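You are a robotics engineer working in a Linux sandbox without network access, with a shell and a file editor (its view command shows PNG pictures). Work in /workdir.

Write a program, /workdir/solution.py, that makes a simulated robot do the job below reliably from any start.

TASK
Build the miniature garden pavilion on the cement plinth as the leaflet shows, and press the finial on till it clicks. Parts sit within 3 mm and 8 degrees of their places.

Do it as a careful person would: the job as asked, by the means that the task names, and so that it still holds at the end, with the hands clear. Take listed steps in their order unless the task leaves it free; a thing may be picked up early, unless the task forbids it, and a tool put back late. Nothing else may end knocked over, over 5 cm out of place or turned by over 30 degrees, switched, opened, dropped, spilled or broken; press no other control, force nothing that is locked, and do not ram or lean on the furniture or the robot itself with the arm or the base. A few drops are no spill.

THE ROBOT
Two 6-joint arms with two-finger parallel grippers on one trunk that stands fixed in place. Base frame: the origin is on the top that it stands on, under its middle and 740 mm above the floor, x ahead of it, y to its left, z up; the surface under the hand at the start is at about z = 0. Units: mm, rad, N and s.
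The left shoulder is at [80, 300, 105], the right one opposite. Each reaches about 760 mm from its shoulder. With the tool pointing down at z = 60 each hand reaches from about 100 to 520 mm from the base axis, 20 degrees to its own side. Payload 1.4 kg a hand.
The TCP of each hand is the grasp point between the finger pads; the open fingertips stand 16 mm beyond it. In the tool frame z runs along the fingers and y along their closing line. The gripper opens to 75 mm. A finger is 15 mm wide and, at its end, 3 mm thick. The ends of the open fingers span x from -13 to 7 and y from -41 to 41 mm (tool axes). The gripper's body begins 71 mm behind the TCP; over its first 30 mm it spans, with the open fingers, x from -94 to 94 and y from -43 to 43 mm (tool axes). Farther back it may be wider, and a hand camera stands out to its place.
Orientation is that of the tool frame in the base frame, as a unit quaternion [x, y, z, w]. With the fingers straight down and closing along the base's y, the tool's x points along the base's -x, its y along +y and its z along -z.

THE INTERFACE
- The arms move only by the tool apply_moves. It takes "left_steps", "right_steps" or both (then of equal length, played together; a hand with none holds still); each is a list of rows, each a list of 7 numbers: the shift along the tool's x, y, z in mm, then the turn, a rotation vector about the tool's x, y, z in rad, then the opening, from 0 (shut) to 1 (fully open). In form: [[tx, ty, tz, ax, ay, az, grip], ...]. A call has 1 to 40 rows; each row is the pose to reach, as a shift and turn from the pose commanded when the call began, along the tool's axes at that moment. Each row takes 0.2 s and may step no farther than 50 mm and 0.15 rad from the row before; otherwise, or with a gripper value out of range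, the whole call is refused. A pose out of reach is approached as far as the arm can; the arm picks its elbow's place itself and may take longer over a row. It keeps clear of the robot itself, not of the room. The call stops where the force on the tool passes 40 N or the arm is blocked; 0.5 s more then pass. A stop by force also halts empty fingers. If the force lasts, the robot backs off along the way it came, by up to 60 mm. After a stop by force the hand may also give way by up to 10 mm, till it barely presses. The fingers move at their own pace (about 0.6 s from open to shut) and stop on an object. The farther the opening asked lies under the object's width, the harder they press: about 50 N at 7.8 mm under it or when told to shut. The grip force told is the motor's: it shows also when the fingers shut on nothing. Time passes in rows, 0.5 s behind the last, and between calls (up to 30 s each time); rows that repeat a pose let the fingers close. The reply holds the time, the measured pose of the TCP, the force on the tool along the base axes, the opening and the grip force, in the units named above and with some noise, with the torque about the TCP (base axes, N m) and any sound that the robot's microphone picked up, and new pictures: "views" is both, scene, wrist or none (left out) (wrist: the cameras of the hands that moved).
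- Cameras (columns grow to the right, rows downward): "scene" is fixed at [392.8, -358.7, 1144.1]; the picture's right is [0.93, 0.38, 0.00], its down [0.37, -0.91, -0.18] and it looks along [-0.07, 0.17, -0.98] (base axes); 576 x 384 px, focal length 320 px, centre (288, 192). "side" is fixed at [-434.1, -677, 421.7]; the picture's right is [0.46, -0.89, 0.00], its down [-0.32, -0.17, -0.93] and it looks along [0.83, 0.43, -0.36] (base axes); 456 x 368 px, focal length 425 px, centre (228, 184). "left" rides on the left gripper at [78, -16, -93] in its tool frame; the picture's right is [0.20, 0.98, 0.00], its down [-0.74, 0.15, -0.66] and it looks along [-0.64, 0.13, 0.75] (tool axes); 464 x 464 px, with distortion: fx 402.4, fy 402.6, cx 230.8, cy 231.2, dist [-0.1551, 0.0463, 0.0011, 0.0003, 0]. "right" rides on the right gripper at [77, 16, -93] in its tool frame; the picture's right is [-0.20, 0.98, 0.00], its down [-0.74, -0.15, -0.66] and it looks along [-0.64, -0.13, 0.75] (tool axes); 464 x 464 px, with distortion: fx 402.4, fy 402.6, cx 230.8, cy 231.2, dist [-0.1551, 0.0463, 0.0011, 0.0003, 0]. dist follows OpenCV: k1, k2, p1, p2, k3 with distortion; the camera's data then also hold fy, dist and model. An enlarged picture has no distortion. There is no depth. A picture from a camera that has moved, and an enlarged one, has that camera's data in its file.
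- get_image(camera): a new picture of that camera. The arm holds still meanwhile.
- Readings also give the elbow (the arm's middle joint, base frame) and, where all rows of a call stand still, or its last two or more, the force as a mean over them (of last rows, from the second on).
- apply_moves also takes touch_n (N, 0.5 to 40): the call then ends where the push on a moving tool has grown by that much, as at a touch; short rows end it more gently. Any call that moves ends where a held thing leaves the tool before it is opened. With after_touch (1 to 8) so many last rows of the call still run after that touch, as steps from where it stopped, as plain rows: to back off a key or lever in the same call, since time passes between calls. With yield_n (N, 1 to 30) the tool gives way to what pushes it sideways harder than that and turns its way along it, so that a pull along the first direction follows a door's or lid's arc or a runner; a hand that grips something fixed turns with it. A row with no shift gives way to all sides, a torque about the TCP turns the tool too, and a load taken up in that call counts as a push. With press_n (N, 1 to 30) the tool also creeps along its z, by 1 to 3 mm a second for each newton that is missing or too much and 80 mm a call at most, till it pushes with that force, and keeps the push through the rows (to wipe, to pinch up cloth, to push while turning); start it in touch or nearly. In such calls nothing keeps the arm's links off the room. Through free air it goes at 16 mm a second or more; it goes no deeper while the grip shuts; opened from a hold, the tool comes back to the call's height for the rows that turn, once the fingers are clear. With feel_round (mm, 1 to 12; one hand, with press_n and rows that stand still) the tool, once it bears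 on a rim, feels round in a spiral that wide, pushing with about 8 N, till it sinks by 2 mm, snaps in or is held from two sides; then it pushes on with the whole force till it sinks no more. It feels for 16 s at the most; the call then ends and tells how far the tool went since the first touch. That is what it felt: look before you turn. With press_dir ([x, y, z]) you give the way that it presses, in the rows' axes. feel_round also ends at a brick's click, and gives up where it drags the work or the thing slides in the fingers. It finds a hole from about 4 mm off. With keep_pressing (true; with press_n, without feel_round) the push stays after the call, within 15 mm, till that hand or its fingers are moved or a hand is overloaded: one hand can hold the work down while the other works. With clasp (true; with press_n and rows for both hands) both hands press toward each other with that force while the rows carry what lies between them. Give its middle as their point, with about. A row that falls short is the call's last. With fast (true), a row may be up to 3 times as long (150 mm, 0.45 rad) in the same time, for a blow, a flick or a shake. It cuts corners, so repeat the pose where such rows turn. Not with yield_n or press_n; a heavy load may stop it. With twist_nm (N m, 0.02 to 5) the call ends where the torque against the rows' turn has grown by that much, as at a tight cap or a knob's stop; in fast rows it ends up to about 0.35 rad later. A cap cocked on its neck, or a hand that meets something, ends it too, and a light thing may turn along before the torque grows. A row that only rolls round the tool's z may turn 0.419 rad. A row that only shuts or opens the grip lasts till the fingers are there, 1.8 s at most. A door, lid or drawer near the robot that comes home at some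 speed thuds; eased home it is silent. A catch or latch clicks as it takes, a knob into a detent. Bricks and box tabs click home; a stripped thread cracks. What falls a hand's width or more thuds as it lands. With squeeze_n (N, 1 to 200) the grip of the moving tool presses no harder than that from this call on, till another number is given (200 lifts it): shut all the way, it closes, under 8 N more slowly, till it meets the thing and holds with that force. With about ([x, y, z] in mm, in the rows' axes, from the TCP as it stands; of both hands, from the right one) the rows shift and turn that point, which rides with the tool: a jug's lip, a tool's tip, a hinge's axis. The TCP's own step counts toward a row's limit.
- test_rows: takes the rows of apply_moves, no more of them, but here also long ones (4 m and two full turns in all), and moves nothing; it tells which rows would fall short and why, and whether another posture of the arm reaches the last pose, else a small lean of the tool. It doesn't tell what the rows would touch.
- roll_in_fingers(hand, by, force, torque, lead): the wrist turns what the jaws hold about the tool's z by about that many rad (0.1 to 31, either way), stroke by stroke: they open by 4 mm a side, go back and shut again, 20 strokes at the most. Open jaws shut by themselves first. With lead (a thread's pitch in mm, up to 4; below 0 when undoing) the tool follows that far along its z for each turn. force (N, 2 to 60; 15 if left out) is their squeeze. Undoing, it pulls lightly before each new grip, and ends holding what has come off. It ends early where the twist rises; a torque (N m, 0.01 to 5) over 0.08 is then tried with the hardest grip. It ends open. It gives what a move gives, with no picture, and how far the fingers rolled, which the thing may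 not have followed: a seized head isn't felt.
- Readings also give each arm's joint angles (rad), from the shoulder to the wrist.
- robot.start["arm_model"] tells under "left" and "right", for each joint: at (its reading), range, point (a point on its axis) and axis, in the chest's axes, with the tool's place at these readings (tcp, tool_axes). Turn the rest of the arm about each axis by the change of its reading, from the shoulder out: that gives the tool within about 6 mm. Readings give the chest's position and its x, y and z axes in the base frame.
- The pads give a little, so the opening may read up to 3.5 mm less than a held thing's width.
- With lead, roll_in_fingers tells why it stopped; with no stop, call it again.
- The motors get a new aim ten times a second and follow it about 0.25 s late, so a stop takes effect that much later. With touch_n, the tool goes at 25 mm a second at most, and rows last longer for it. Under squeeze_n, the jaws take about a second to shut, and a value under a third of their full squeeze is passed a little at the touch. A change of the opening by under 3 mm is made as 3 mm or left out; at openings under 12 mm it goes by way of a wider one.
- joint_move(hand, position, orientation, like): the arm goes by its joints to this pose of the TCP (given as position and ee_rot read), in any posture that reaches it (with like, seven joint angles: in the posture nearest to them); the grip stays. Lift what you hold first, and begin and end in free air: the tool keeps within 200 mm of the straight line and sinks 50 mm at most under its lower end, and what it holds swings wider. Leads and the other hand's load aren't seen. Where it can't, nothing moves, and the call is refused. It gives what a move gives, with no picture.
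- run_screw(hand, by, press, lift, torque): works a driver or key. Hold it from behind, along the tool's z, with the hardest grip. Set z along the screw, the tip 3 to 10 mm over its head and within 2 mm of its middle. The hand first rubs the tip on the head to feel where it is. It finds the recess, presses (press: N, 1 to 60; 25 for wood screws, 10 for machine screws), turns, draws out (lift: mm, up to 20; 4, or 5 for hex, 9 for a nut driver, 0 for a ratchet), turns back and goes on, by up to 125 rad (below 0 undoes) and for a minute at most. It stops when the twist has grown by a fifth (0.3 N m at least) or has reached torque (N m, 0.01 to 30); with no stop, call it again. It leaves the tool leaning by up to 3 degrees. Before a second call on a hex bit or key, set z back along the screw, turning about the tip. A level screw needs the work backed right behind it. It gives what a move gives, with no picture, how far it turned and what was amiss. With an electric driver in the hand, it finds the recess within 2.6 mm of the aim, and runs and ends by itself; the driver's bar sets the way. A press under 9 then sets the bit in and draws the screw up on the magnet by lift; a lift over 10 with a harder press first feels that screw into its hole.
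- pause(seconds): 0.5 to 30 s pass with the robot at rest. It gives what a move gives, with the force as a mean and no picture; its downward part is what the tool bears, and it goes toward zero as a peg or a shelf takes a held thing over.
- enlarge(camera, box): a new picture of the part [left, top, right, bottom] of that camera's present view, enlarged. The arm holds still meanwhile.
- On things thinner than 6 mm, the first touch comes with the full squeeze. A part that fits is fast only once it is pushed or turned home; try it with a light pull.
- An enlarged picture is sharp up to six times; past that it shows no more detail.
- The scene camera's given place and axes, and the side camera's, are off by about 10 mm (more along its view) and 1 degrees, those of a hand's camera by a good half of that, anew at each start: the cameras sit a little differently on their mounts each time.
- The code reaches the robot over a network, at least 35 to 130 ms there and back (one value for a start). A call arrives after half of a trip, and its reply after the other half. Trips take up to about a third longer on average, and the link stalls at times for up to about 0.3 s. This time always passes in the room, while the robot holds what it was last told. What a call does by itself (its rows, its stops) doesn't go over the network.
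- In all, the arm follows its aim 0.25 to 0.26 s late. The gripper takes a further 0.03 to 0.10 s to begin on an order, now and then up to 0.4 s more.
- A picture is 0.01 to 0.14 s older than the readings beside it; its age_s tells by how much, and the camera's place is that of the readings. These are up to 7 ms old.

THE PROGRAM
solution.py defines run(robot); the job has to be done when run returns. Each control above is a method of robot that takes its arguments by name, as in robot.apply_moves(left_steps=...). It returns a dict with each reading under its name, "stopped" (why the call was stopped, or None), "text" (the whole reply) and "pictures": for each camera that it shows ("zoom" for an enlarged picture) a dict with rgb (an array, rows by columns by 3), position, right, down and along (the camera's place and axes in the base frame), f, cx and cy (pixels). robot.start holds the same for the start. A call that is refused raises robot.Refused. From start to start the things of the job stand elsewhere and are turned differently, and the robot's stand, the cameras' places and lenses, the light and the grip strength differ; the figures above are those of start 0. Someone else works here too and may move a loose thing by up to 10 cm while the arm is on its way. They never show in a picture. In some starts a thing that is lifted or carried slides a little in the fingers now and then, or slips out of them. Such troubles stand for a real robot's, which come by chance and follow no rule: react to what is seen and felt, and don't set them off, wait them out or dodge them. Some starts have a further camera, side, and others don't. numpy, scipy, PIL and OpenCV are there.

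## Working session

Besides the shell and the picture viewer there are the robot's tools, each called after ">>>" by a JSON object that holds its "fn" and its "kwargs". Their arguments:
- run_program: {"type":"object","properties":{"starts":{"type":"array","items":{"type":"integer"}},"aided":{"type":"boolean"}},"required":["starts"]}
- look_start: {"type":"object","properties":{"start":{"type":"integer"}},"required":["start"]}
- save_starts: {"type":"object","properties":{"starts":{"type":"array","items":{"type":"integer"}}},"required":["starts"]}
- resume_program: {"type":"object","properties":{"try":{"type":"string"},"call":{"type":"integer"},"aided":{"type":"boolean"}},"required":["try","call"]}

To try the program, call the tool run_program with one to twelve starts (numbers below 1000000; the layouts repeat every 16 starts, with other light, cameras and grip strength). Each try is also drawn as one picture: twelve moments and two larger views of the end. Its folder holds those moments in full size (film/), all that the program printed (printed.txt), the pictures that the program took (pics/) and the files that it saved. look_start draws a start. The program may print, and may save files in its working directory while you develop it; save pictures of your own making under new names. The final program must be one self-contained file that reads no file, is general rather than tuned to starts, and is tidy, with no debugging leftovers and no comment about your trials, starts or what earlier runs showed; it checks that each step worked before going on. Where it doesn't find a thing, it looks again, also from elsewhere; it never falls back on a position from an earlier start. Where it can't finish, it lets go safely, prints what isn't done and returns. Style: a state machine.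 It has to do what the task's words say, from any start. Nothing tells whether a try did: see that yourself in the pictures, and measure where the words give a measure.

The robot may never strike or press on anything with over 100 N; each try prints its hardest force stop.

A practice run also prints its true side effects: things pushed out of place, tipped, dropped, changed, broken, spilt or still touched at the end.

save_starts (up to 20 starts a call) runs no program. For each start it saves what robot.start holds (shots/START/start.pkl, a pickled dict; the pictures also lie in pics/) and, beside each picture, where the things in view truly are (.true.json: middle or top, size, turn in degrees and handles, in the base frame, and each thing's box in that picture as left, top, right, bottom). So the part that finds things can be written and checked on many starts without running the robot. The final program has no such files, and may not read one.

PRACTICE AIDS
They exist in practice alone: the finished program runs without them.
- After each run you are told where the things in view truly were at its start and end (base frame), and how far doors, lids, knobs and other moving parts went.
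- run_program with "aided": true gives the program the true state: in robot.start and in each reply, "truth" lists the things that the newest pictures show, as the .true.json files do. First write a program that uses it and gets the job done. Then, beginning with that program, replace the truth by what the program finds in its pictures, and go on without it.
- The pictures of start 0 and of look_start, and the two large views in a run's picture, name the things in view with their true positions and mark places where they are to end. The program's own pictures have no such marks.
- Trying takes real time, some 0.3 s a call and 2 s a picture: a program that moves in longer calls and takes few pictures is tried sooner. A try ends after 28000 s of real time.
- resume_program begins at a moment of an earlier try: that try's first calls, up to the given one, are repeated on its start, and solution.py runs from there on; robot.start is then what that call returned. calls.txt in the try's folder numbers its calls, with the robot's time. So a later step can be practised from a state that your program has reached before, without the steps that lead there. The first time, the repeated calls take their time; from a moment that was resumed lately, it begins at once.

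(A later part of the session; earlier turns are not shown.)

```bash
cd /workdir && wc -l src/* && cat tools/build.sh && ls runs 2>/dev/null | tail -5; ls
```

```text
   106 src/10_geometry.py
   127 src/20_shape.py
   165 src/25_parts.py
    93 src/30_belief.py
   258 src/35_vision.py
   136 src/40_chain.py
   227 src/45_arm.py
   171 src/50_room.py
   345 src/60_world.py
   130 src/70_plan.py
    96 src/75_pull.py
   575 src/80_job.py
  2429 total
#!/bin/bash
cd /workdir; cat src/[0-9]*.py "$@" > solution.py; python3 -m py_compile solution.py
043_start119
043_start120
043_start123
043_start124
043_start125
__pycache__
dev
old
pics
resume.txt
runs
shots
solution.py
src
start0
tools
view
```

```bash
cd /workdir && cat src/80_job.py
```

```text
# ----------------------------------------------------------------------------
# The job, as a state machine: each state is a method that returns the next one.
# ----------------------------------------------------------------------------

class Lost(Trouble):
    """A thing is not where it was believed to be."""


class Aim:
    """Where a part's foot is to be set, against the middle of its seat as the pictures show it. Each miss tells
    how the foot drifts on its way down, and makes it less likely that the seat truly lies where the foot has landed."""
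    CATCH = 1.0

    def __init__(self, doubt):
        random = np.random.default_rng(0)
        self.seats = random.multivariate_normal(np.zeros(2), doubt, 900) * random.uniform(0.7, 1.6, (900, 1))
        self.odds, self.drifts, self.offset = np.ones(900), [], np.zeros(2)

    def missed(self, landing):
        self.drifts.append(np.clip(landing - self.offset, -1.5, 1.5))
        self.odds[np.linalg.norm(self.seats - self.offset - self.drifts[-1], axis=1) < self.CATCH] *= 0.15
        best = self.seats[((distance_matrix(self.seats, self.seats) < self.CATCH) @ self.odds).argmax()]
        self.offset = best - np.sum(self.drifts, 0) / (len(self.drifts) + 1)


class Job:
    MOST_TRIES, MOST_MISSES = 14, 7
    HOVER, PLUNGE = 3.0, 5.0
    DIP = np.eye(6)[SHOULDER]

    def __init__(self, robot):
        self.robot, self.world = robot, World(robot)
        self.place = self.errand = self.aim = self.watcher = self.origin = self.stand = None
        self.calibrated, self.shunned, self.tries, self.plinth_set = [], [], 0, False

    def run(self):
        state = self.fold_arms
        while state:
            try:
                state = state()
            except (Trouble, self.robot.Refused) as trouble:
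                print(f"{state.__name__}: {trouble}")
                self.tries += 1
                state = self.recover if self.tries < self.MOST_TRIES + 6 else self.report

    # -- moves and looks that the states share --------------------------------

    def find_way(self, arm, goal, escape=4):
        """Takes an arm, with what it holds, through free air to a posture; returns whether there was a way."""
        path = route(arm, self.world.room(arm, now=True), goal, escape) if np.isfinite(goal).all() else None
        if path is not None:
            arm.move(path)
            arm.anchor()
        return path is not None

    def go(self, arm, goal, escape=4):
        if not self.find_way(arm, goal, escape):
            raise Trouble(f"there is no free way for the {arm.side} arm")

    def tour(self, arm, point, nearest, farthest, count):
        """Takes a hand's camera to one place after another from which it sees a point, and yields at each."""
        for q in viewpoints(arm, self.world.room(arm, now=True), point, nearest, farthest, count):
            if self.find_way(arm, q):
                yield q

    def send_home(self, arm):
        """Folds an arm away; if the other one is in its way, that one goes first."""
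        if np.abs(arm.q - arm.HOME).max() > 4 * DEG and not self.find_way(arm, arm.HOME):
            self.find_way(self.world.other(arm), arm.HOME)
            self.go(arm, arm.HOME, 25)

    def make_way_for(self, arm):
        self.watcher = None
        self.send_home(self.world.other(arm))

    def fold_away(self):
        """Sends both arms home, the one that only watched first."""
        for arm in sorted(self.world.arms, key=lambda arm: arm is not self.watcher):
            self.send_home(arm)
        self.watcher = None

    def rise(self, arm, straight):
        path = rising(arm, arm.tool.T, straight)
        path = path[np.isfinite(path).all(1)]
        arm.move(path if len(path) else [arm.q - np.eye(6)[SHOULDER] * 8 * DEG], 9, 0)

    def look(self, arm, *things, **ball):
        """Takes a picture and checks these things in it, after what they stand in. Returns what it says of the last."""
        world = self.world
        self.view = arm.picture(**ball)
        supports = [support for support in (world.rack, world.plinth) if any(thing.parent is support for thing in things)]
        self.seen = {thing: world.observe(thing, self.view) for thing in dict.fromkeys(supports + list(things))}
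        return self.seen[things[-1]]

    def open_places(self):
        filled = [part.place for part in self.world.parts]
        return next((left for step in LEAFLET_STEPS if (left := [place for place in step if place not in filled])), [])

    # -- finding things ---------------------------------------------------------

    def fold_arms(self):
        for arm in self.world.arms:
            arm.move([arm.q - np.eye(6)[SHOULDER] * 50 * DEG, arm.HOME])
            arm.jump(arm.HOME)
        self.world.overview = View(self.robot.get_image(camera="scene")["pictures"]["scene"], self.world.scene)
        return self.survey

    def survey(self):
        """Looks over the table with the scene camera, with the arms out of its way in one posture after another."""
        world, self.errand = self.world, None
        grid = level_grid(*(world.top() + [[100, 30], [-50, -30]]), 25, 20).reshape(-1, 3)
        unseen = np.ones(len(grid))
        self.fold_away()
        for _ in range(4):
            hidden = np.zeros(len(grid), bool)
            for arm in world.arms:
                hidden |= self.stand_aside(arm, grid, unseen)
            unseen *= np.where(hidden, 1, 0.05)
            world.overview = world.scene_view()
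            world.review(world.overview)
            if world.find_missing(world.overview):
                return self.choose
        return self.sweep

    def stand_aside(self, arm, grid, weights):
        """Moves an arm to where it hides least of the weighted grid from the scene camera; returns what it hides."""
        postures = arm.HOME + np.random.default_rng(0).uniform([-90, -15, -50, -20, 0, 0], [90, 50, 25, 110, 0, 0], (400, 6)) * DEG
        balls = arm.balls(postures)
        fit = (balls[:, 7:, 2] > 250).all(1) & (balls[:, 15:, 2] > 370).all(1) & (balls[..., 1] * -arm.camera_side > 130).all(1)
        fit &= np.isfinite(arm.chain.strain(postures)) & (self.world.room(arm, now=True).cost(arm, postures, FULL_GAP, arm.load()) == 0)
        options = [(Balls(each, 60).hides(grid, self.world.scene.T[:3, 3]), q) for each, q in zip(balls[fit], postures[fit])]
        hidden, q = min(options, key=lambda option: option[0] @ weights, default=(weights < 0, arm.HOME))
        self.go(arm, q)
        return hidden

    def sweep(self):
        """Looks over the table with the hands' cameras for what the scene camera did not show."""
        world = self.world
        for point in level_grid(*(world.top() + [[200, 130], [0, 0]]), 210, 0).reshape(-1, 3):
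            arm = min(world.arms, key=lambda arm: length(point - arm.chain.base))
            self.make_way_for(arm)
            for _ in self.tour(arm, point, 380, 450, 1):
                if world.find_missing(arm.picture()):
                    return self.choose
        print("Not found:", ", ".join(thing.kind.name for thing in world.things if not thing.known))
        self.tries += 3
        return self.choose

    def calibrate(self):
        """Learns how the errand's arm stands off its readings, by looking at large things from several sides."""
        arm, world = self.errand.arm, self.world
        self.make_way_for(arm)
        marks = sorted((thing for thing in world.things[1:5] if thing.known), key=lambda thing: length(thing.middle - arm.chain.base))
        verdicts = {}
        for mark, count, opening in (marks[0], 4, FULL_GAP), (marks[1], 3, 40):
            arm.grip(opening)
            for _ in self.tour(arm, mark.middle, 250, 350, count):
                view = arm.picture()
                world.observe_fingers(arm, view)
                for thing in [mark] + [other for other in marks if other is not mark]:
                    if (seen := world.observe(thing, view)) is not None:
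                        verdicts[thing] = seen
        if np.sqrt(np.trace(arm.tool.covariance(marks[0])[:3, :3])) > 4:
            raise Lost(f"the {arm.side} camera does not find the {marks[0].kind.name}")
        self.calibrated.append(arm)
        return self.choose if all(verdicts.values()) else self.survey

    # -- setting the plinth ---------------------------------------------------------

    def judge_plinth(self):
        """Plans the next pull, as long as the plinth stands where a panel could not be put in."""
        world, here = self.world, self.world.plinth.T @ PLINTH_MIDDLE
        if self.tries < self.MOST_TRIES - 5 and panel_costs(world, [here])[0] > (14 if self.origin is None else 10.5):
            if self.origin is None:
                self.origin, self.stand = here, better_stand(world)
            self.errand = plan_pull(world, self.origin, self.stand)
        if self.errand is None:
            self.plinth_set, self.tries = True, 0
            return self.choose
        return self.hook if self.errand.arm in self.calibrated else self.calibrate

    def hook(self):
        """Brings the shut fingers over a socket of the plinth."""
        arm, plinth, pick = self.errand.arm, self.errand.part, self.errand.pick
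        self.make_way_for(arm)
        arm.grip(0)
        self.go(arm, rising(arm, plinth.T @ pick, 4)[-1])
        if self.look(arm, plinth) is False:
            raise Lost("the plinth is not where it was")
        arm.move(rising(arm, plinth.T @ pick, 4)[::-1], 8, 3)
        self.line_up()
        return self.pull

    def pull(self):
        """Dips the fingertips into the socket and draws the plinth along."""
        arm, plinth, way = self.errand.arm, self.errand.part, self.errand.way
        arm.move(arm.solve(shifted(plinth.T @ self.errand.pick, -Z * np.array([[4], [7], [10]]))), 3, 3)
        start, far = arm.tool.T, length(way) + PULL_PLAY
        for along in np.minimum(np.arange(6, far + 24, 6), far):
            if arm.strive(arm.solve(shifted(start, unit(way) * along))):
                break
        arm.relax()
        middle = dragged(plinth.T @ PLINTH_MIDDLE, self.errand.socket, way)[-1]
        self.world.lay(plinth, middle @ inverse(PLINTH_MIDDLE), 3 + length(way) / 5, 2 + length(way) / 10)
        self.rise(arm, 12)
        if not self.look(arm, plinth):
            raise Lost("the plinth is not where it was drawn to")
        return self.choose

    # -- taking a part ----------------------------------------------------------------

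    def choose(self):
        """Plans the next errand."""
        world, places = self.world, self.open_places()
        self.errand, self.tries = None, self.tries + 1
        if not places or self.tries > self.MOST_TRIES:
            return self.put_away
        parts = [part for part in world.parts if part.kind in [place.kind for place in places] and part.known and not part.place]
        if not (parts and world.plinth.known and world.loaded):
            return self.survey
        if places[0].kind is POST and not self.plinth_set:
            return self.judge_plinth
        if self.place not in places:
            self.place, self.shunned = hardest_first(world, places), []
        parts = [part for part in parts if part.kind is self.place.kind]
        parts = [part for part in parts if world.held(part)] or [part for part in parts if part.parent is world.plinth] or parts
        if not parts:
            return self.survey
        if self.place.kind is FINIAL and world.sits(parts[0], self.place):
            self.errand = plan_press(world, self.place, parts[0], self.shunned)
        else:
            self.errand = plan(world, self.place, parts, self.shunned)
        if self.errand is None and not world.snug:
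            world.snug = True
            return self.choose
        if self.errand is None:
            raise Trouble(f"neither hand can bring the {self.place.kind.name} to its place")
        if self.errand.arm.held:
            return self.bring if self.errand.place else self.set_down
        return self.pick if self.errand.arm in self.calibrated else self.calibrate

    def pick(self):
        """Brings the open hand over the part and makes sure that it is still there."""
        errand, world = self.errand, self.world
        arm, part = errand.arm, errand.part
        self.make_way_for(arm)
        arm.grip(min(errand.grasp.width + world.pick_play, FULL_GAP))
        planned = part.T
        self.go(arm, rising(arm, planned @ errand.pick, part.sunk + 4)[-1])
        seen = self.look(arm, part)
        if not seen and self.tries < 4 and world.observe(world.plinth, self.view) is False:
            raise Lost("the plinth is not where it was")
        if part.parent is None and (not seen or part.kind in (STEP, FINIAL)):
            rest = min(part.kind.rests, key=lambda rest: abs(lean_of(rest) - lean_of(planned)))
            seen = world.find(part, self.view, [rest], either_way=True)
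        if not seen:
            if self.seen.get(part.parent) is not False:
                world.lose(part)
            raise Lost(f"the {part.kind.name} is not where it was")
        found = nearest_equal(part.kind, part.T, planned)
        errand.pick = inverse(part.T) @ found @ errand.pick
        moved = gap(planned @ errand.grasp.T, found @ errand.grasp.T)
        return self.choose if length(moved[:3]) > 12 or length(moved[3:]) > 12 * DEG else self.reach

    def pad_offset(self):
        """How far the pads stand from where they are to pinch the part."""
        errand = self.errand
        return gap(errand.part.T @ errand.pick @ pose(p=PAD), errand.arm.tool.T @ pose(p=PAD))

    def line_up(self):
        """Looks and corrects till the fingers stand where they are to, or as low as what they meet lets them."""
        errand, arm, part = self.errand, self.errand.arm, self.errand.part
        for attempt in range(8):
            if self.look(arm, part) is False:
                raise Lost(f"the {part.kind.name} is not at the fingers")
            if (np.abs(self.pad_offset()) < np.r_[1.2, 1.4, 1.2, np.ones(3) * DEG] * (1 + attempt / 6)).all():
                return
            goal = part.T @ errand.pick
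            arm.run_up(arm.solve(goal))
            held_up = arm.tool.T[2, 3] - goal[2, 3]
            if attempt == 2 and held_up > 1.5:
                errand.pick = inverse(part.T) @ shifted(goal, Z * min(held_up + 0.5, 3))
                arm.forget_lag()
        raise Trouble(f"the fingers do not come to the {part.kind.name}")

    def reach(self):
        """Lowers the open fingers around the part."""
        arm, part, pick = self.errand.arm, self.errand.part, self.errand.pick
        arm.move(rising(arm, part.T @ pick, part.sunk + 4)[:-4:-1], 10)
        if self.look(arm, part) is False:
            raise Lost(f"the {part.kind.name} is not under the fingers")
        arm.move(rising(arm, shifted(part.T @ pick, Z), part.sunk + 4)[-4::-1], 7, 4)
        self.line_up()
        return self.grasp

    def grasp(self):
        """Shuts the fingers, and lifts the part if they have met it."""
        arm, part, grasp = self.errand.arm, self.errand.part, self.errand.grasp
        arm.relax()
        arm.grip(0)
        if not grasp.width - 3.5 < arm.gap < grasp.width + 2:
            raise Trouble(f"the fingers shut to {arm.gap:.1f} mm on the {part.kind.name}")
        if part.parent is not None:
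            part.parent.loosen(on_top(part.parent.T, 1.5, 1, 0.01))
        local = inverse(nudge(grasp.T @ pose(p=PAD), self.pad_offset() * [1, 0, 1, 0, 1, 0]) @ pose(p=-PAD))
        part.reset(arm.tool, local, about_pads(local, spread((1.0, 0.25, 0.8), (0.5, 0.8, 0.5))))
        arm.held, part.fallen, part.astray = part, (), False
        if grasp in BULB_GRASPS:
            return self.press
        self.rise(arm, part.sunk + 4)
        self.check_hold()
        return self.bring if self.errand.place else self.set_down

    def check_hold(self, *others):
        """Makes sure that the hand still holds its part, and sees how it sits in the fingers and against the others."""
        arm, part = self.errand.arm, self.errand.part
        if arm.gap < self.errand.grasp.width / 2:
            raise Lost(f"the {part.kind.name} is no longer in the fingers")
        self.look(arm, *others, part)

    def let_go(self, straight):
        arm = self.errand.arm
        arm.relax()
        arm.held.hang_on(None)
        arm.held = None
        arm.grip(min(self.errand.grasp.width + PUT_PLAY, FULL_GAP))
        self.rise(arm, straight)

    def set_down(self):
        """Sets the part on the table top, to be taken anew."""
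        arm, part, target = self.errand.arm, self.errand.part, self.errand.put
        self.go(arm, rising(arm, target @ inverse(part.local), 4)[-1])
        self.check_hold()
        path = rising(arm, target @ inverse(part.local), 4)
        arm.move(np.vstack([path[::-1], arm.solve(shifted(target, -2.5 * Z) @ inverse(part.local))]), 6, 4)
        self.let_go(4)
        self.world.lay(part, part.T, 3, 6)
        self.look(arm, part)
        return self.choose

    # -- putting a part in ----------------------------------------------------------

    def over_rim(self, height):
        """The part's pose at this height over where it first meets its seat."""
        errand = self.errand
        seat = nearest_equal(errand.part.kind, self.world.seat(errand.place), errand.put)
        return shifted(seat, Z * (errand.place.depth + height))

    def height(self):
        return self.errand.part.T[2, 3] - self.over_rim(0)[2, 3]

    def lever(self):
        """How far the part sinks for each radian of the shoulder."""
        return length((self.errand.part.T[:3, 3] - self.errand.arm.chain.base)[:2]) - 20

    def seat_things(self):
        """The plinth, the parts that make the errand's seat, and its part."""
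        world, errand = self.world, self.errand
        return [world.plinth, *(part for part in world.parts if part.place and part.kind is errand.place.on), errand.part]

    def watch(self):
        """Looks at the part and its seat with the other hand's camera; returns what it says of the part."""
        place = self.errand.place
        rim = carry(self.world.seat(place), Z * place.depth / 2)
        return self.watcher and self.look(self.watcher, *self.seat_things(), point=rim, radius=place.kind.shape.radius + 55)

    def look_at_seat(self):
        self.watch()
        self.check_hold(*self.seat_things()[:-1])

    def bring(self):
        """Carries the part to just over its seat."""
        arm, part = self.errand.arm, self.errand.part
        self.make_way_for(arm)
        self.go(arm, rising(arm, self.over_rim(5) @ inverse(part.local), 5)[-1])
        self.look_at_seat()
        if self.seen[self.world.plinth] is False and not any(self.seen[thing] for thing in self.seen if thing is not part):
            raise Lost("the plinth is not where it was")
        arm.move(rising(arm, self.over_rim(5) @ inverse(part.local), 5)[:-4:-1], 10)
        self.look_at_seat()
        return self.post_watcher

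    def post_watcher(self):
        """Brings the other hand's camera to where it sees the part and its seat from the side."""
        world, arm = self.world, self.errand.arm
        idle = world.other(arm)
        for posture in islice(world.side_views(arm, self.seat_things()), 3):
            self.watcher = idle
            if idle.opening < FULL_GAP:
                idle.grip(FULL_GAP)
            self.go(idle, posture)
            if self.look(idle, world.plinth, point=world.plinth.middle, radius=210) and self.watch():
                break
        self.check_hold(*self.seat_things()[:-1])
        ray = unit((self.errand.part.middle - arm.camera.T[:3, 3])[:2])
        self.aim = Aim(0.4 * np.eye(2) + (0.4 if self.watcher else 3) * np.outer(ray, ray))
        return self.pass_tier if self.errand.part.kind is STEP else self.hover

    def pass_tier(self):
        """Takes the step block down in front of the plinth's tier, which rises right beside its recess."""
        arm, part = self.errand.arm, self.errand.part
        column = np.array([self.over_rim(height) for height in (max(self.height(), 9), 9)])
        arm.move(arm.solve(shifted(column, -7 * self.world.plinth.T[:3, 1]) @ inverse(part.local)), 6)
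        return self.hover

    def foot_miss(self, T):
        """How far to the side of its seat the part's foot is at its worst corner, if the part has the pose T."""
        corners = self.errand.part.shape.corners
        foot = corners[corners[:, 2] < 3]
        return np.linalg.norm((carry(T, foot) - carry(self.over_rim(0), foot))[:, :2], axis=1).max()

    def is_guided(self):
        """Whether the part is below the rim of its seat and in line with it."""
        part = self.errand.part
        return self.height() < -2.5 and self.foot_miss(part.T) < 4 and lean_of(inverse(self.over_rim(0)) @ part.T) < 5 * DEG

    def hover(self):
        """Lines the part up so that a dip of the shoulder alone lands it in its seat."""
        arm, part, aside, held_up = self.errand.arm, self.errand.part, np.r_[self.aim.offset, 0], 0
        for attempt in range(10):
            goal = arm.solve(shifted(self.over_rim(0), aside) @ inverse(part.local)) - self.DIP * self.HOVER / self.lever()
            arm.run_up(goal)
            held_up = held_up + 1 if arm.tool.T[2, 3] > arm.tool_at(goal)[2, 3] + 3 else 0
            self.look_at_seat()
            if held_up == 3:
                return self.withdraw
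            landing = arm.tool_at(arm.q + self.DIP * self.height() / self.lever()) @ part.local
            if self.foot_miss(shifted(landing, -aside)) < 0.7 + 0.12 * attempt and not held_up:
                break
        return self.dip

    def dip(self):
        """Lowers the part by the shoulder, and leans on it lightly if it stays on the rim."""
        arm, part = self.errand.arm, self.errand.part
        arm.play(np.linspace(arm.aim, arm.aim + self.DIP * (self.height() + self.PLUNGE) / self.lever(), 7)[1:])
        for _ in range(3):
            if 2.5 > self.height() > -3.5:
                arm.play([arm.aim + arm.lean(part.middle, -2.5 * Z)] * 3)
        self.look_at_seat()
        return self.sink if self.is_guided() else self.withdraw

    def withdraw(self):
        """Lifts the part off its seat for another attempt."""
        arm, part = self.errand.arm, self.errand.part
        if self.world.clicked:
            return self.release
        self.aim.missed((part.T - self.over_rim(0))[:2, 3])
        arm.relax()
        column = shifted(part.T, Z * np.linspace(0, max(12 - self.height(), 6), 8)[1:, None])
        arm.move(arm.solve(column @ inverse(part.local)), 4)
        arm.anchor()
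        arm.forget_lag()
        if len(self.aim.drifts) == self.MOST_MISSES:
            raise Trouble(f"the {part.kind.name} does not go into its place")
        self.look_at_seat()
        return self.pass_tier if part.kind is STEP else self.hover

    def sink(self):
        """Lowers the part, which its seat now guides; down a long groove, it looks on the way.
        It makes for the very middle of the place, so that the play of one seat upon another does not add up."""
        world, arm, part, place = self.world, self.errand.arm, self.errand.part, self.errand.place
        depth = place.depth - self.errand.drop
        for goal in [stop for stop in (18, 45) if stop < depth - 8] + [depth + 2, depth + 6]:
            heights = np.linspace(self.height(), -goal, int(abs(self.height() + goal) / 8) + 3)[1:]
            centring = (world.plinth.T @ place.T - world.seat(place))[:3, 3] * [1, 1, 0]
            arm.move(arm.solve(np.array([shifted(self.over_rim(height), centring) for height in heights]) @ inverse(part.local)), 3, 3)
            self.look_at_seat()
            if self.height() < 2 - depth or not self.is_guided():
                break
        if self.height() > -0.6 * depth or not self.is_guided():
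            return self.withdraw
        return self.press if part.kind is FINIAL and 0 <= self.errand.grasp.tilt <= 70 else self.release

    def press(self):
        """Presses the finial down ever harder, without letting it stray, till it clicks."""
        arm, point = self.errand.arm, self.errand.part.middle
        arm.relax()
        start, aim = arm.q, arm.aim
        J = arm.chain.jacobian(start + arm.joints.offsets, point)
        for force in np.arange(2, 50, 2):
            if self.world.clicked or length(arm.reply[arm.side + "_contact_force"]) > 32:
                break
            if arm.play(np.linspace(arm.aim, aim + arm.lean(point, -force * Z), 4)[1:]):
                break
            aim = aim - 0.6 * np.linalg.solve(J, J @ (arm.q - start) * [1, 1, 0, 1, 1, 1])
        return self.release

    def release(self):
        world, part, place = self.world, self.errand.part, self.errand.place
        seat = self.over_rim(-place.depth)
        self.let_go(place.depth + 5 - self.errand.drop)
        part.reset(world.plinth, inverse(world.plinth.T) @ seat, spread((0.7, 0.7, 1), 1.2))
        part.sunk = place.depth
        world.plinth.loosen(on_top(world.plinth.T, 0.7, 0.4, 0.01))
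        return self.check

    def check(self):
        """Sees whether the part that was just let go sits in its place."""
        world, arm, part, place = self.world, self.errand.arm, self.errand.part, self.errand.place
        seen, tour = bool(self.watch()), self.tour(arm, part.middle, 220, 320, 3)
        seen |= bool(self.look(arm, *self.seat_things()))
        while not (seen and world.sits(part, place)) and next(tour, None) is not None:
            seen |= bool(self.look(arm, *self.seat_things()))
        if not (seen or world.clicked):
            print(f"The {part.kind.name} is not to be seen in its place.")
            world.let_fall(part, place)
            return self.trace
        if world.clicked or world.sits(part, place) and part.kind is not FINIAL:
            if part.kind is POST:
                part.reset(world.plinth, place.T, spread((0.35, 0.35, 0.2), (0.2, 0.2, 1.5)))
            part.reset(world.plinth, nearest_equal(part.kind, part.local, place.T), part.covariance(world.plinth))
            part.place, part.astray, world.snug, self.tries = place, False, False, 0
            print(f"The {part.kind.name} is in its place.")
        else:
            self.shunned.append((arm, self.errand.grasp))
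        return self.choose

    # -- when things go wrong, and the end -------------------------------------------

    def recover(self):
        """Lifts the hand clear, with its part if it still holds it, so that the work can be planned anew."""
        world, errand, dropped = self.world, self.errand, False
        if errand:
            arm, part = errand.arm, errand.part
            if arm.held and (world.clicked or errand.grasp in BULB_GRASPS):
                return self.release
            arm.relax()
            if arm.held:
                arm.grip(0)
                dropped = arm.gap < errand.grasp.width / 2
            elif errand.grasp and arm.gap < errand.grasp.width + PUT_PLAY:
                arm.grip(min(errand.grasp.width + PUT_PLAY, FULL_GAP))
            if dropped:
                arm.held = None
                world.let_fall(part, errand.place)
            elif errand.grasp:
                self.shunned.append((arm, errand.grasp))
            column = arm.solve(shifted(arm.tool.T, Z * np.arange(0, 130, 5)[:, None]))
            column = column[np.isfinite(column).all(1)]
            self.rise(arm, 5 * (world.room(arm).measure(arm, column, arm.opening, arm.load())[0] == 0).sum() + 1)
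            arm.anchor()
        return self.put_away if self.tries >= self.MOST_TRIES else self.trace if dropped else self.survey

    def trace(self):
        """Looks from several sides for a part that has left the fingers, around where it fell."""
        world, arm, part, place = self.world, self.errand.arm, self.errand.part, self.errand.place
        self.make_way_for(arm)
        arm.grip(FULL_GAP)
        for _ in self.tour(arm, part.middle, 260, 360, 4):
            self.look(arm, world.plinth, world.rack)
            if not part.known or world.observe(part, self.view) is False:
                world.find(part, self.view, part.kind.rests)
        return self.survey if not part.known else self.check if place and world.sits(part, place) else self.choose

    def put_away(self):
        """Sets down what a hand still holds, and folds the arms away."""
        world = self.world
        for arm in world.arms:
            if arm.held:
                self.errand = plan_set_down(world, arm.held)
                if self.errand:
                    return self.set_down
        self.fold_away()
        return self.report

    def report(self):
        filled = [part.place for part in self.world.parts]
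        missing = [place.kind.name for step in LEAFLET_STEPS for place in step if place not in filled]
        print("Not put in place: " + ", ".join(missing) if missing else "The pavilion is built, and the finial has clicked on.")


def run(robot):
    Job(robot).run()
```

```bash
cd /workdir && cat src/10_geometry.py src/20_shape.py src/25_parts.py src/30_belief.py
```

```text
import re
from functools import cached_property, lru_cache
from itertools import islice

import cv2
import numpy as np
from scipy.spatial import ConvexHull, distance_matrix
from scipy.spatial.transform import Rotation

# ----------------------------------------------------------------------------
# Poses: 4x4 matrices, mm and rad. A small change of pose is (shift, turn).
# ----------------------------------------------------------------------------

X, Y, Z = np.eye(3)
DEG = np.pi / 180


def turn(vector):
    return cv2.Rodrigues(np.asarray(vector, float))[0]


def turn_vector(R):
    return Rotation.from_matrix(R).as_rotvec()


def spin(axis, angles):
    """Rotations about one unit axis, for any array of angles."""
    K, a = np.cross(np.eye(3), axis), np.asarray(angles, float)[..., None, None]
    return np.eye(3) + np.sin(a) * K + (1 - np.cos(a)) * (K @ K)


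def nearest_rotation(M):
    u, _, vt = np.linalg.svd(M)
    return u @ vt


def pose(R=np.eye(3), p=(0, 0, 0)):
    T = np.zeros(np.broadcast_shapes(np.shape(R)[:-2], np.shape(p)[:-1]) + (4, 4))
    T[..., :3, :3], T[..., :3, 3], T[..., 3, 3] = R, p, 1
    return T


def flat_pose(x, y, z=0.0, yaw=0.0):
    return pose(spin(Z, yaw), (x, y, z))


def inverse(T):
    return pose(T[:3, :3].T, -T[:3, :3].T @ T[:3, 3])


def carry(T, points):
    moved = np.asarray(points, float) @ np.swapaxes(T[..., :3, :3], -1, -2)
    return moved + (T[:3, 3] if T.ndim == 2 else T[..., None, :3, 3])


def nudge(T, change):
    return T @ pose(turn(change[3:]), change[:3])


def gap(A, B):
    """The change, along A's axes, that takes A to B."""
    D = inverse(A) @ B
    return np.r_[D[:3, 3], turn_vector(D[:3, :3])]


def shifted(T, by):
    return pose(T[..., :3, :3], T[..., :3, 3] + by)


def yaw_of(T):
    return np.arctan2(T[1, 0] - T[0, 1], T[0, 0] + T[1, 1])


def lean_of(T):
    return np.arccos(np.clip(T[2, 2], -1, 1))


def length(v):
    return float(np.linalg.norm(v))


def unit(v):
    return np.asarray(v, float) / max(length(v), 1e-9)


def wrapped(angle):
    return (angle + np.pi) % (2 * np.pi) - np.pi


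def adjoint(T):
    A = np.zeros((6, 6))
    A[:3, :3] = A[3:, 3:] = T[:3, :3]
    A[:3, 3:] = np.cross(T[:3, 3], T[:3, :3].T).T
    return A


def spread(shift, degrees):
    """A pose's covariance from standard deviations; each argument is one number or three."""
    return np.diag(np.r_[np.ones(3) * shift, np.ones(3) * degrees * DEG] ** 2)


def in_axes(R, covariance):
    """A covariance given along outer axes, for a frame that is turned by R against them."""
    A = adjoint(pose(R.T))
    return A @ covariance @ A.T



# ----------------------------------------------------------------------------
# Shapes: convex solids that fill space, and the edges that a camera sees.
# ----------------------------------------------------------------------------

def rectangle(width, depth, x=0.0, y=0.0):
    return np.array([[-1, -1], [1, -1], [1, 1], [-1, 1]]) * [width / 2, depth / 2] + [x, y]


def square(width, x=0.0, y=0.0):
    return rectangle(width, width, x, y)


def circle(radius, x=0.0, y=0.0, n=32):
    a = np.arange(n) * 2 * np.pi / n
    return np.c_[x + radius * np.cos(a), y + radius * np.sin(a)]


def at_height(outline, z):
    return np.c_[outline, np.full(len(outline), float(z))]


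class Shape:
    def __init__(self):
        self.solids, self.lines, self.flanks = [], [], []

    def solid(self, *corners):
        self.solids.append(np.vstack(corners).astype(float))
        return self

    def stroke(self, points):
        self.lines += list(zip(points, points[1:]))
        return self

    def rim(self, outline, z):
        return self.stroke(at_height(np.vstack([outline, outline[:1]]), z))

    def loft(self, low, z0, high, z1, foot=True, top=True, sides=True):
        A, B = at_height(low, z0), at_height(high, z1)
        for outline, z in [(low, z0)] * foot + [(high, z1)] * top:
            self.rim(outline, z)
        self.lines += list(zip(A, B)) * sides
        return self.solid(A, B)

    def block(self, outline, z0, z1, **edges):
        return self.loft(outline, z0, outline, z1, **edges)

    def filler(self, outline, z0, z1):
        return self.block(outline, z0, z1, foot=False, top=False, sides=False)

    def lathe(self, profile, rims):
        """A body turned about z, from (radius, height) pairs; rims: the pairs that show as circles."""
        for (r0, z0), (r1, z1) in zip(profile, profile[1:]):
            if z1 > z0:
                self.solid(at_height(circle(r0, n=16), z0), at_height(circle(r1, n=16), z1))
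                self.flanks.append((r0, z0, r1, z1))
        for k in rims:
            self.rim(circle(profile[k][0]), profile[k][1])
        return self

    @cached_property
    def corners(self):
        return np.vstack(self.solids)

    @cached_property
    def middle(self):
        return (self.corners.min(0) + self.corners.max(0)) / 2

    @cached_property
    def radius(self):
        return np.linalg.norm(self.corners - self.middle, axis=1).max()

    @cached_property
    def faces(self):
        """Each solid's face planes."""
        planes = [ConvexHull(corners).equations for corners in self.solids]
        return [p[np.unique(p.round(3), axis=0, return_index=True)[1]] for p in planes]

    @cached_property
    def _packed(self):
        return np.vstack(self.faces), np.cumsum([0] + [len(f) for f in self.faces[:-1]])

    @cached_property
    def skin(self):
        """Points spread evenly over the surface."""
        random = np.random.default_rng(0)
        tiles = np.vstack([corners[ConvexHull(corners).simplices] for corners in self.solids])
        area = np.linalg.norm(np.cross(tiles[:, 1] - tiles[:, 0], tiles[:, 2] - tiles[:, 0]), axis=1)
        chosen = tiles[random.choice(len(tiles), 300, p=area / area.sum())]
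        return np.einsum("nk,nkj->nj", random.dirichlet(np.ones(3), len(chosen)), chosen)

    def resting(self, R):
        """The pose in which it is turned by R and touches the level ground, with its middle over the origin."""
        return pose(R, -np.r_[(R @ self.middle)[:2], (self.corners @ R[2]).min()])

    def edges(self, eye):
        """The fixed edges, and the outlines of round flanks as seen from eye."""
        lines = list(self.lines)
        away, bearing = max(np.hypot(*eye[:2]), 1e-6), np.arctan2(eye[1], eye[0])
        for r0, z0, r1, z1 in self.flanks:
            cosine = (r0 + (r1 - r0) / (z1 - z0) * (eye[2] - z0)) / away
            for side in (-1, 1) if abs(cosine) < 1 else ():
                a = bearing + side * np.arccos(cosine)
                lines.append(([r0 * np.cos(a), r0 * np.sin(a), z0], [r1 * np.cos(a), r1 * np.sin(a), z1]))
        return np.array(lines, float).reshape(-1, 2, 3)

    def hides(self, points, eye, grow=-0.12):
        planes, first = self._packed
        out = points @ planes[:, :3].T + planes[:, 3] - grow
        rate = (eye - points) @ planes[:, :3].T + 1e-12
        cross = -out / rate
        enter = np.maximum.reduceat(np.where(rate < 0, cross, 0), first, axis=1)
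        leave = np.minimum.reduceat(np.where(rate > 0, cross, 1), first, axis=1)
        return (np.maximum(enter, 0) < np.minimum(leave, 1)).any(1)


class Balls:
    """Something that only ever hides other things."""

    def __init__(self, centres, radius):
        self.centres, self.radius = centres, radius

    def hides(self, points, eye, grow=0.0):
        rays, to = points - eye, self.centres - eye
        share = np.clip(rays @ to.T / (rays ** 2).sum(1)[:, None], 0, 1)
        return (np.linalg.norm(rays[:, None] * share[..., None] - to, axis=2) < self.radius + grow).any(1)


# ----------------------------------------------------------------------------
# The kit, and the leaflet's steps. Each thing's origin is under its middle;
# the plinth's is under the middle of the posts, with the step toward -y.
# ----------------------------------------------------------------------------

CORNERS = square(100)
TIER = 30.0


def plinth_shape():
    shape = Shape().block(rectangle(164, 194, 0, -15), 0, 14.5).block(square(136), 14.5, TIER)
    for x, y in CORNERS:
        shape.rim(square(17, x, y), TIER)
    for radius, x, y in (8.6, -29, -14), (8.6, 29, -14), (10.6, 0, 4):
        shape.rim(circle(radius, x, y), TIER)
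    return shape.rim(rectangle(47.6, 33.2, 0, -87.2), 14.5)


def step_shape():
    shape = Shape().filler(rectangle(46, 32), 0, 12).filler(rectangle(46, 18, 0, 7), 12, 20)
    profile = np.array([(-16, 1), (-16, 12), (-2, 12), (-2, 20), (16, 20), (16, 1), (-16, 1)])
    ends = [np.c_[np.full(len(profile), x), profile] for x in (-23, 23)]
    shape.lines += list(zip(*ends))[:-1]
    return shape.stroke(ends[0]).stroke(ends[1])


def post_shape():
    shape = Shape().block(square(16), 1, 12, top=False, sides=False).filler(square(14), 0, 1).filler(square(8), 12, 88)
    for x, y in square(2):
        shape.filler(square(5.5, 5.25 * x, 5.25 * y), 12, 91)
        shape.stroke(np.array([(8 * x, 8 * y, 1), (8 * x, 8 * y, 91)]))
        shape.stroke(np.array([(8 * x, 0, 12), (8 * x, 2.5 * y, 12), (8 * x, 2.5 * y, 91), (8 * x, 8 * y, 91),
                               (2.5 * x, 8 * y, 91), (2.5 * x, 8 * y, 12), (0, 8 * y, 12)]))
    return shape.lathe([(3.3, 88), (3.3, 98), (1.7, 100)], [2])


def frame_shape():
    shape = Shape()
    for width in 118, 84:
        shape.rim(square(width), 0).rim(square(width), 12)
        shape.lines += list(zip(at_height(square(width), 0), at_height(square(width), 12)))
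    for side in -50.5, 50.5:
        shape.filler(rectangle(118, 17, 0, side), 0, 12).filler(rectangle(17, 118, side, 0), 0, 12)
    for x, y in CORNERS:
        shape.rim(circle(4, x, y, 16), 12)
    return shape


def large_roof_shape():
    shape = Shape().block(square(82.8), 2, 8, top=False).filler(square(79), 0, 2).block(square(156), 8, 12)
    shape.loft(square(156), 12, square(90), 22, False, False, False).loft(square(90), 22, square(30), 41, False, False, False)
    return shape.block(square(30), 41, 62.6, foot=False).filler(square(27.2), 62.6, 64)


def small_roof_shape():
    shape = Shape().block(square(86), 0, 4).loft(square(86), 4, square(17.6), 25.5, False, False, False)
    return shape.lathe([(8, 25.5), (8, 40), (2.37, 40), (2.37, 47.5), (1.1, 49)], [0, 1])


def finial_shape():
    return Shape().lathe([(7.5, 0), (7.5, 10.4), (4.4, 13.5), (6.5, 16.6), (0.7, 27)], [0, 1, 3])


def leaflet_shape():
    low, high = rectangle(420, 193), rectangle(420, 2, 0, 57)
    face = np.vstack([at_height(low[:2], 0), at_height(high[1::-1], 265), at_height(low[:1], 0)])
    return Shape().solid(at_height(low, 0), at_height(high, 265)).stroke(face)


class Colour:
    def __init__(self, hues, saturations, lights=(0, 256)):
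        self.hues, self.saturations, self.lights = hues, saturations, lights

    def is_like(self, other):
        return all(a[0] < b[1] and b[0] < a[1] for a, b in ((self.hues, other.hues), (self.saturations, other.saturations)))

    def mask(self, view):
        hue, saturation, light = view.colours
        return (((hue - self.hues[0]) % 360 <= self.hues[1] - self.hues[0]) & (light > self.lights[0]) & (light < self.lights[1])
                & (saturation >= self.saturations[0]) & (saturation <= self.saturations[1]))


TOP = Colour((197, 245), (0.12, 0.6), (0, 240))
GREY = Colour((0, 360), (0, 0.15), (65, 256))
GREEN = Colour((140, 197), (0.25, 9))
RED = Colour((-20, 40), (0.22, 9))
ORANGE = Colour((15, 46), (0.38, 9))
BROWN = Colour((0, 55), (0.11, 0.55))
PINE = Colour((45, 80), (0.18, 9))
GOLD = Colour((62, 100), (0.3, 9))


class Kind:
    """turns: how often it looks the same in a turn about z (ROUND: always).
    holds: where it can be pinched, as the first arguments of Grasp.
    lying: the turns, in degrees, that take it from upright to the other ways in which it lies still."""

    def __init__(self, name, shape, colour, turns, holds=(), lying=()):
        self.name, self.shape, self.colour, self.turns, self.holds = name, shape, colour, turns, holds
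        self.rests = [shape.resting(turn(vector * DEG)) for vector in (0 * Z, *lying)]

    def equals(self, T):
        return T @ flat_pose(0, 0, 0, np.arange(self.turns) * 2 * np.pi / self.turns)

    def yaws(self, rest, last):
        """The turns on the top that are worth trying in a search, around the last one; the leaflet faces the robot."""
        middle, half = (-90 * DEG, 45) if self is LEAFLET else (last, 180 / self.turns if lean_of(rest) < 0.1 else 180)
        return middle + np.arange(-half, half + 1, 15 if self.shape.radius < 60 else 7.5) * DEG


def nearest_equal(kind, T, near):
    """Of the poses in which a thing at T looks the same, the one that is turned least against near."""
    angle = yaw_of(inverse(T) @ near)
    step = 2 * np.pi / kind.turns
    return T @ flat_pose(0, 0, 0, angle if kind.turns == ROUND else round(angle / step) * step)


ROUND = 24
PLINTH = Kind("plinth", plinth_shape(), GREY, 1)
RACK = Kind("parts holder", Shape().block(rectangle(230, 130), 0, 18), PINE, 2)
LEAFLET = Kind("leaflet", leaflet_shape(), GREY, 1)
STEP = Kind("step block", step_shape(), GREY, 1,
            [(0, 7, z, way, 46, cost) for z, cost in ((12, 0), (15.5, 1)) for way in (90, -90)]
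            + [(0, 7, 17.5, way, 18, 2) for way in (0, 180)] + [(0, 0, 8, way, 32, 1) for way in (0, 180)],
            [-90 * X, 90 * Y, -90 * Y])
STOOL = Kind("drum stool", Shape().lathe([(7.1, 0), (7.85, 0.7), (7.85, 23.6), (7.1, 25)], [1, 2, 3]), GREEN, ROUND,
             [(0, 0, 16, 0, 15.8, 0), (0, 0, 19.5, 0, 15.8, 0.7)], [90 * Y])
TABLE = Kind("miniature table", Shape().lathe([(10, 0), (10, 28), (15.6, 28), (15.6, 37)], [0, 2, 3]), GREY, ROUND,
             [(0, 0, 30, 0, 31.2, 0), (0, 0, 33, 0, 31.2, 0.7)], [79 * Y, 180 * Y])
POST = Kind("grooved post", post_shape(), RED, 4,
            [(0, 0, z, 0, 16, cost) for z, cost in ((42, 0.3), (58, 0), (76, 0.6))], [90 * Y])
SCREEN = Kind("lattice screen", Shape().block(rectangle(90.4, 4), 0, 70), PINE, 2,
              [(x, 0, z, 0, 4, abs(x) / 60 + cost) for x in (-26, 0, 26) for z, cost in ((24, 0.3), (42, 0), (58, 0.2))], [90 * X])
RAILING = Kind("low railing", Shape().block(rectangle(90.4, 4), 0, 32), PINE, 2,
               [(x, 0, z, 0, 4, abs(x) / 60 + cost) for x in (-26, 0, 26) for z, cost in ((21, 0), (25, 0.3))], [90 * X])
FRAME = Kind("beam frame", frame_shape(), BROWN, 4,
             [(0, y, z, 0, 17, cost) for y in (-50.5, 50.5) for z, cost in ((6, 0), (8, 0.4), (9.5, 1.5))])
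LARGE_ROOF = Kind("large roof", large_roof_shape(), ORANGE, 4, [(0, 0, 50, 0, 30, 0), (0, 0, 54, 0, 30, 0.5)])
SMALL_ROOF = Kind("small roof", small_roof_shape(), ORANGE, 4,
                  [(0, 0, z, way, 16, cost) for z, cost in ((32, 0), (35, 0.6)) for way in range(0, 90, 15)])
FINIAL = Kind("finial", finial_shape(), GOLD, ROUND, [(0, 0, 10, 0, 15, 0), (0, 0, 7.5, 90, 27, 2, 1), (0, 0, 7.5, -90, 27, 2, 1)], [97 * Y])


class Place:
    """A part's place; depth: how far it sinks from where it first meets its seat; on: the parts that make the seat."""

    def __init__(self, kind, x, y, z, depth, on=None, degrees=0):
        self.kind, self.T, self.depth, self.on = kind, flat_pose(x, y, z, degrees * DEG), depth, on


LEAFLET_STEPS = [
    [Place(STEP, 0, -87.2, 7, 7.5)],
    [Place(STOOL, -29, -14, 18, 12), Place(STOOL, 29, -14, 18, 12), Place(TABLE, 0, 4, 18, 12)],
    [Place(POST, x, y, 18, 12) for x, y in CORNERS],
    [Place(SCREEN, 0, 50, TIER, 80, POST)],
    [Place(RAILING, x, 0, TIER, 80, POST, 90) for x in (-50, 50)],
    [Place(FRAME, 0, 0, 110, 8, POST)],
    [Place(LARGE_ROOF, 0, 0, 114, 8, FRAME)],
    [Place(SMALL_ROOF, 0, 0, 171.5, 6.5, LARGE_ROOF)],
    [Place(FINIAL, 0, 0, 211.5, 9, SMALL_ROOF)],
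]
RACK_SLOTS = ([Place(POST, x, -45, 6, 12) for x in (-90, -30, 30, 90)]
              + [Place(RAILING, x, 5, 6, 12) for x in (-55, 55)] + [Place(SCREEN, 0, 47, 6, 12)])


# ----------------------------------------------------------------------------
# What is known of all poses: one Kalman filter over a tree of frames.
# ----------------------------------------------------------------------------

class Frame:
    def __init__(self, belief, parent, local, covariance):
        self.belief, self.block = belief, slice(len(belief.cov), len(belief.cov) + len(covariance))
        belief.frames.append(self)
        belief.cov = np.pad(belief.cov, (0, len(covariance)))
        self.reset(parent, local, covariance)

    def reset(self, parent, local, covariance):
        self.parent, self.local = parent, local
        self.belief.cov[self.block] = self.belief.cov[:, self.block] = 0
        self.loosen(covariance)

    def loosen(self, covariance):
        self.belief.cov[self.block, self.block] += covariance

    def fade(self, keep, covariance):
        """Lets an offset that wanders with this covariance drift back toward nothing."""
        self.local = nudge(np.eye(4), keep * gap(np.eye(4), self.local))
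        self.belief.cov[self.block] *= keep
        self.belief.cov[:, self.block] *= keep
        self.loosen((1 - keep ** 2) * covariance)

    def change(self, by):
        self.local = nudge(self.local, by)

    def own_rates(self):
        return np.eye(6)

    @property
    def T(self):
        return self.local if self.parent is None else self.parent.T @ self.local

    def rates(self, seen_from=None):
        """How the pose changes with the filter's state."""
        J = np.zeros((6, len(self.belief.cov)))
        J[:, self.block] = self.own_rates()
        if self.parent is not None:
            J += adjoint(inverse(self.local)) @ self.parent.rates()
        if seen_from is not None:
            J -= adjoint(inverse(self.T) @ seen_from.T) @ seen_from.rates()
        return J

    def covariance(self, seen_from=None):
        J = self.rates(seen_from)
        return J @ self.belief.cov @ J.T + 1e-10 * np.eye(6)

    def hang_on(self, parent):
        """From now on the frame moves with another parent."""
        A = np.eye(len(self.belief.cov))
        A[self.block] = self.rates(parent)
        self.belief.cov = A @ self.belief.cov @ A.T
        self.parent, self.local = parent, self.T if parent is None else inverse(parent.T) @ self.T


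class Belief:
    def __init__(self):
        self.frames, self.cov = [], np.zeros((0, 0))

    def learn(self, frame, seen_from, T, information, pull=np.zeros(6), floor=np.zeros((6, 6))):
        """Takes in a measurement of a pose, given as its information and gradient at T, plus a floor of noise."""
        total = np.zeros(len(self.cov))
        for _ in range(3):
            J = frame.rates(seen_from)
            now = frame.T if seen_from is None else inverse(seen_from.T) @ frame.T
            cross = self.cov @ J.T
            gain = cross @ np.linalg.inv(np.eye(6) + information @ (floor + J @ cross))
            step = gain @ (pull + information @ (gap(now, T) + J @ total)) - total
            total += step
            for each in self.frames:
                each.change(step[each.block])
        self.cov = self.cov - gain @ information @ cross.T
        self.cov = (self.cov + self.cov.T) / 2


class Thing(Frame):
    """A thing of the job. place: where it has been built in; known: whether it is where it is believed to be;
    sunk: how far it has to be lifted straight up to come free; fallen: where it may have dropped to;
    astray: whether it was found lying or leaning on the plinth or the holder."""
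    fallen, astray = (), False

    def __init__(self, belief, kind):
        super().__init__(belief, None, np.eye(4), spread(0, 0))
        self.kind, self.shape, self.place, self.known, self.sunk = kind, kind.shape, None, False, 0

    @property
    def middle(self):
        return carry(self.T, self.shape.middle)
```

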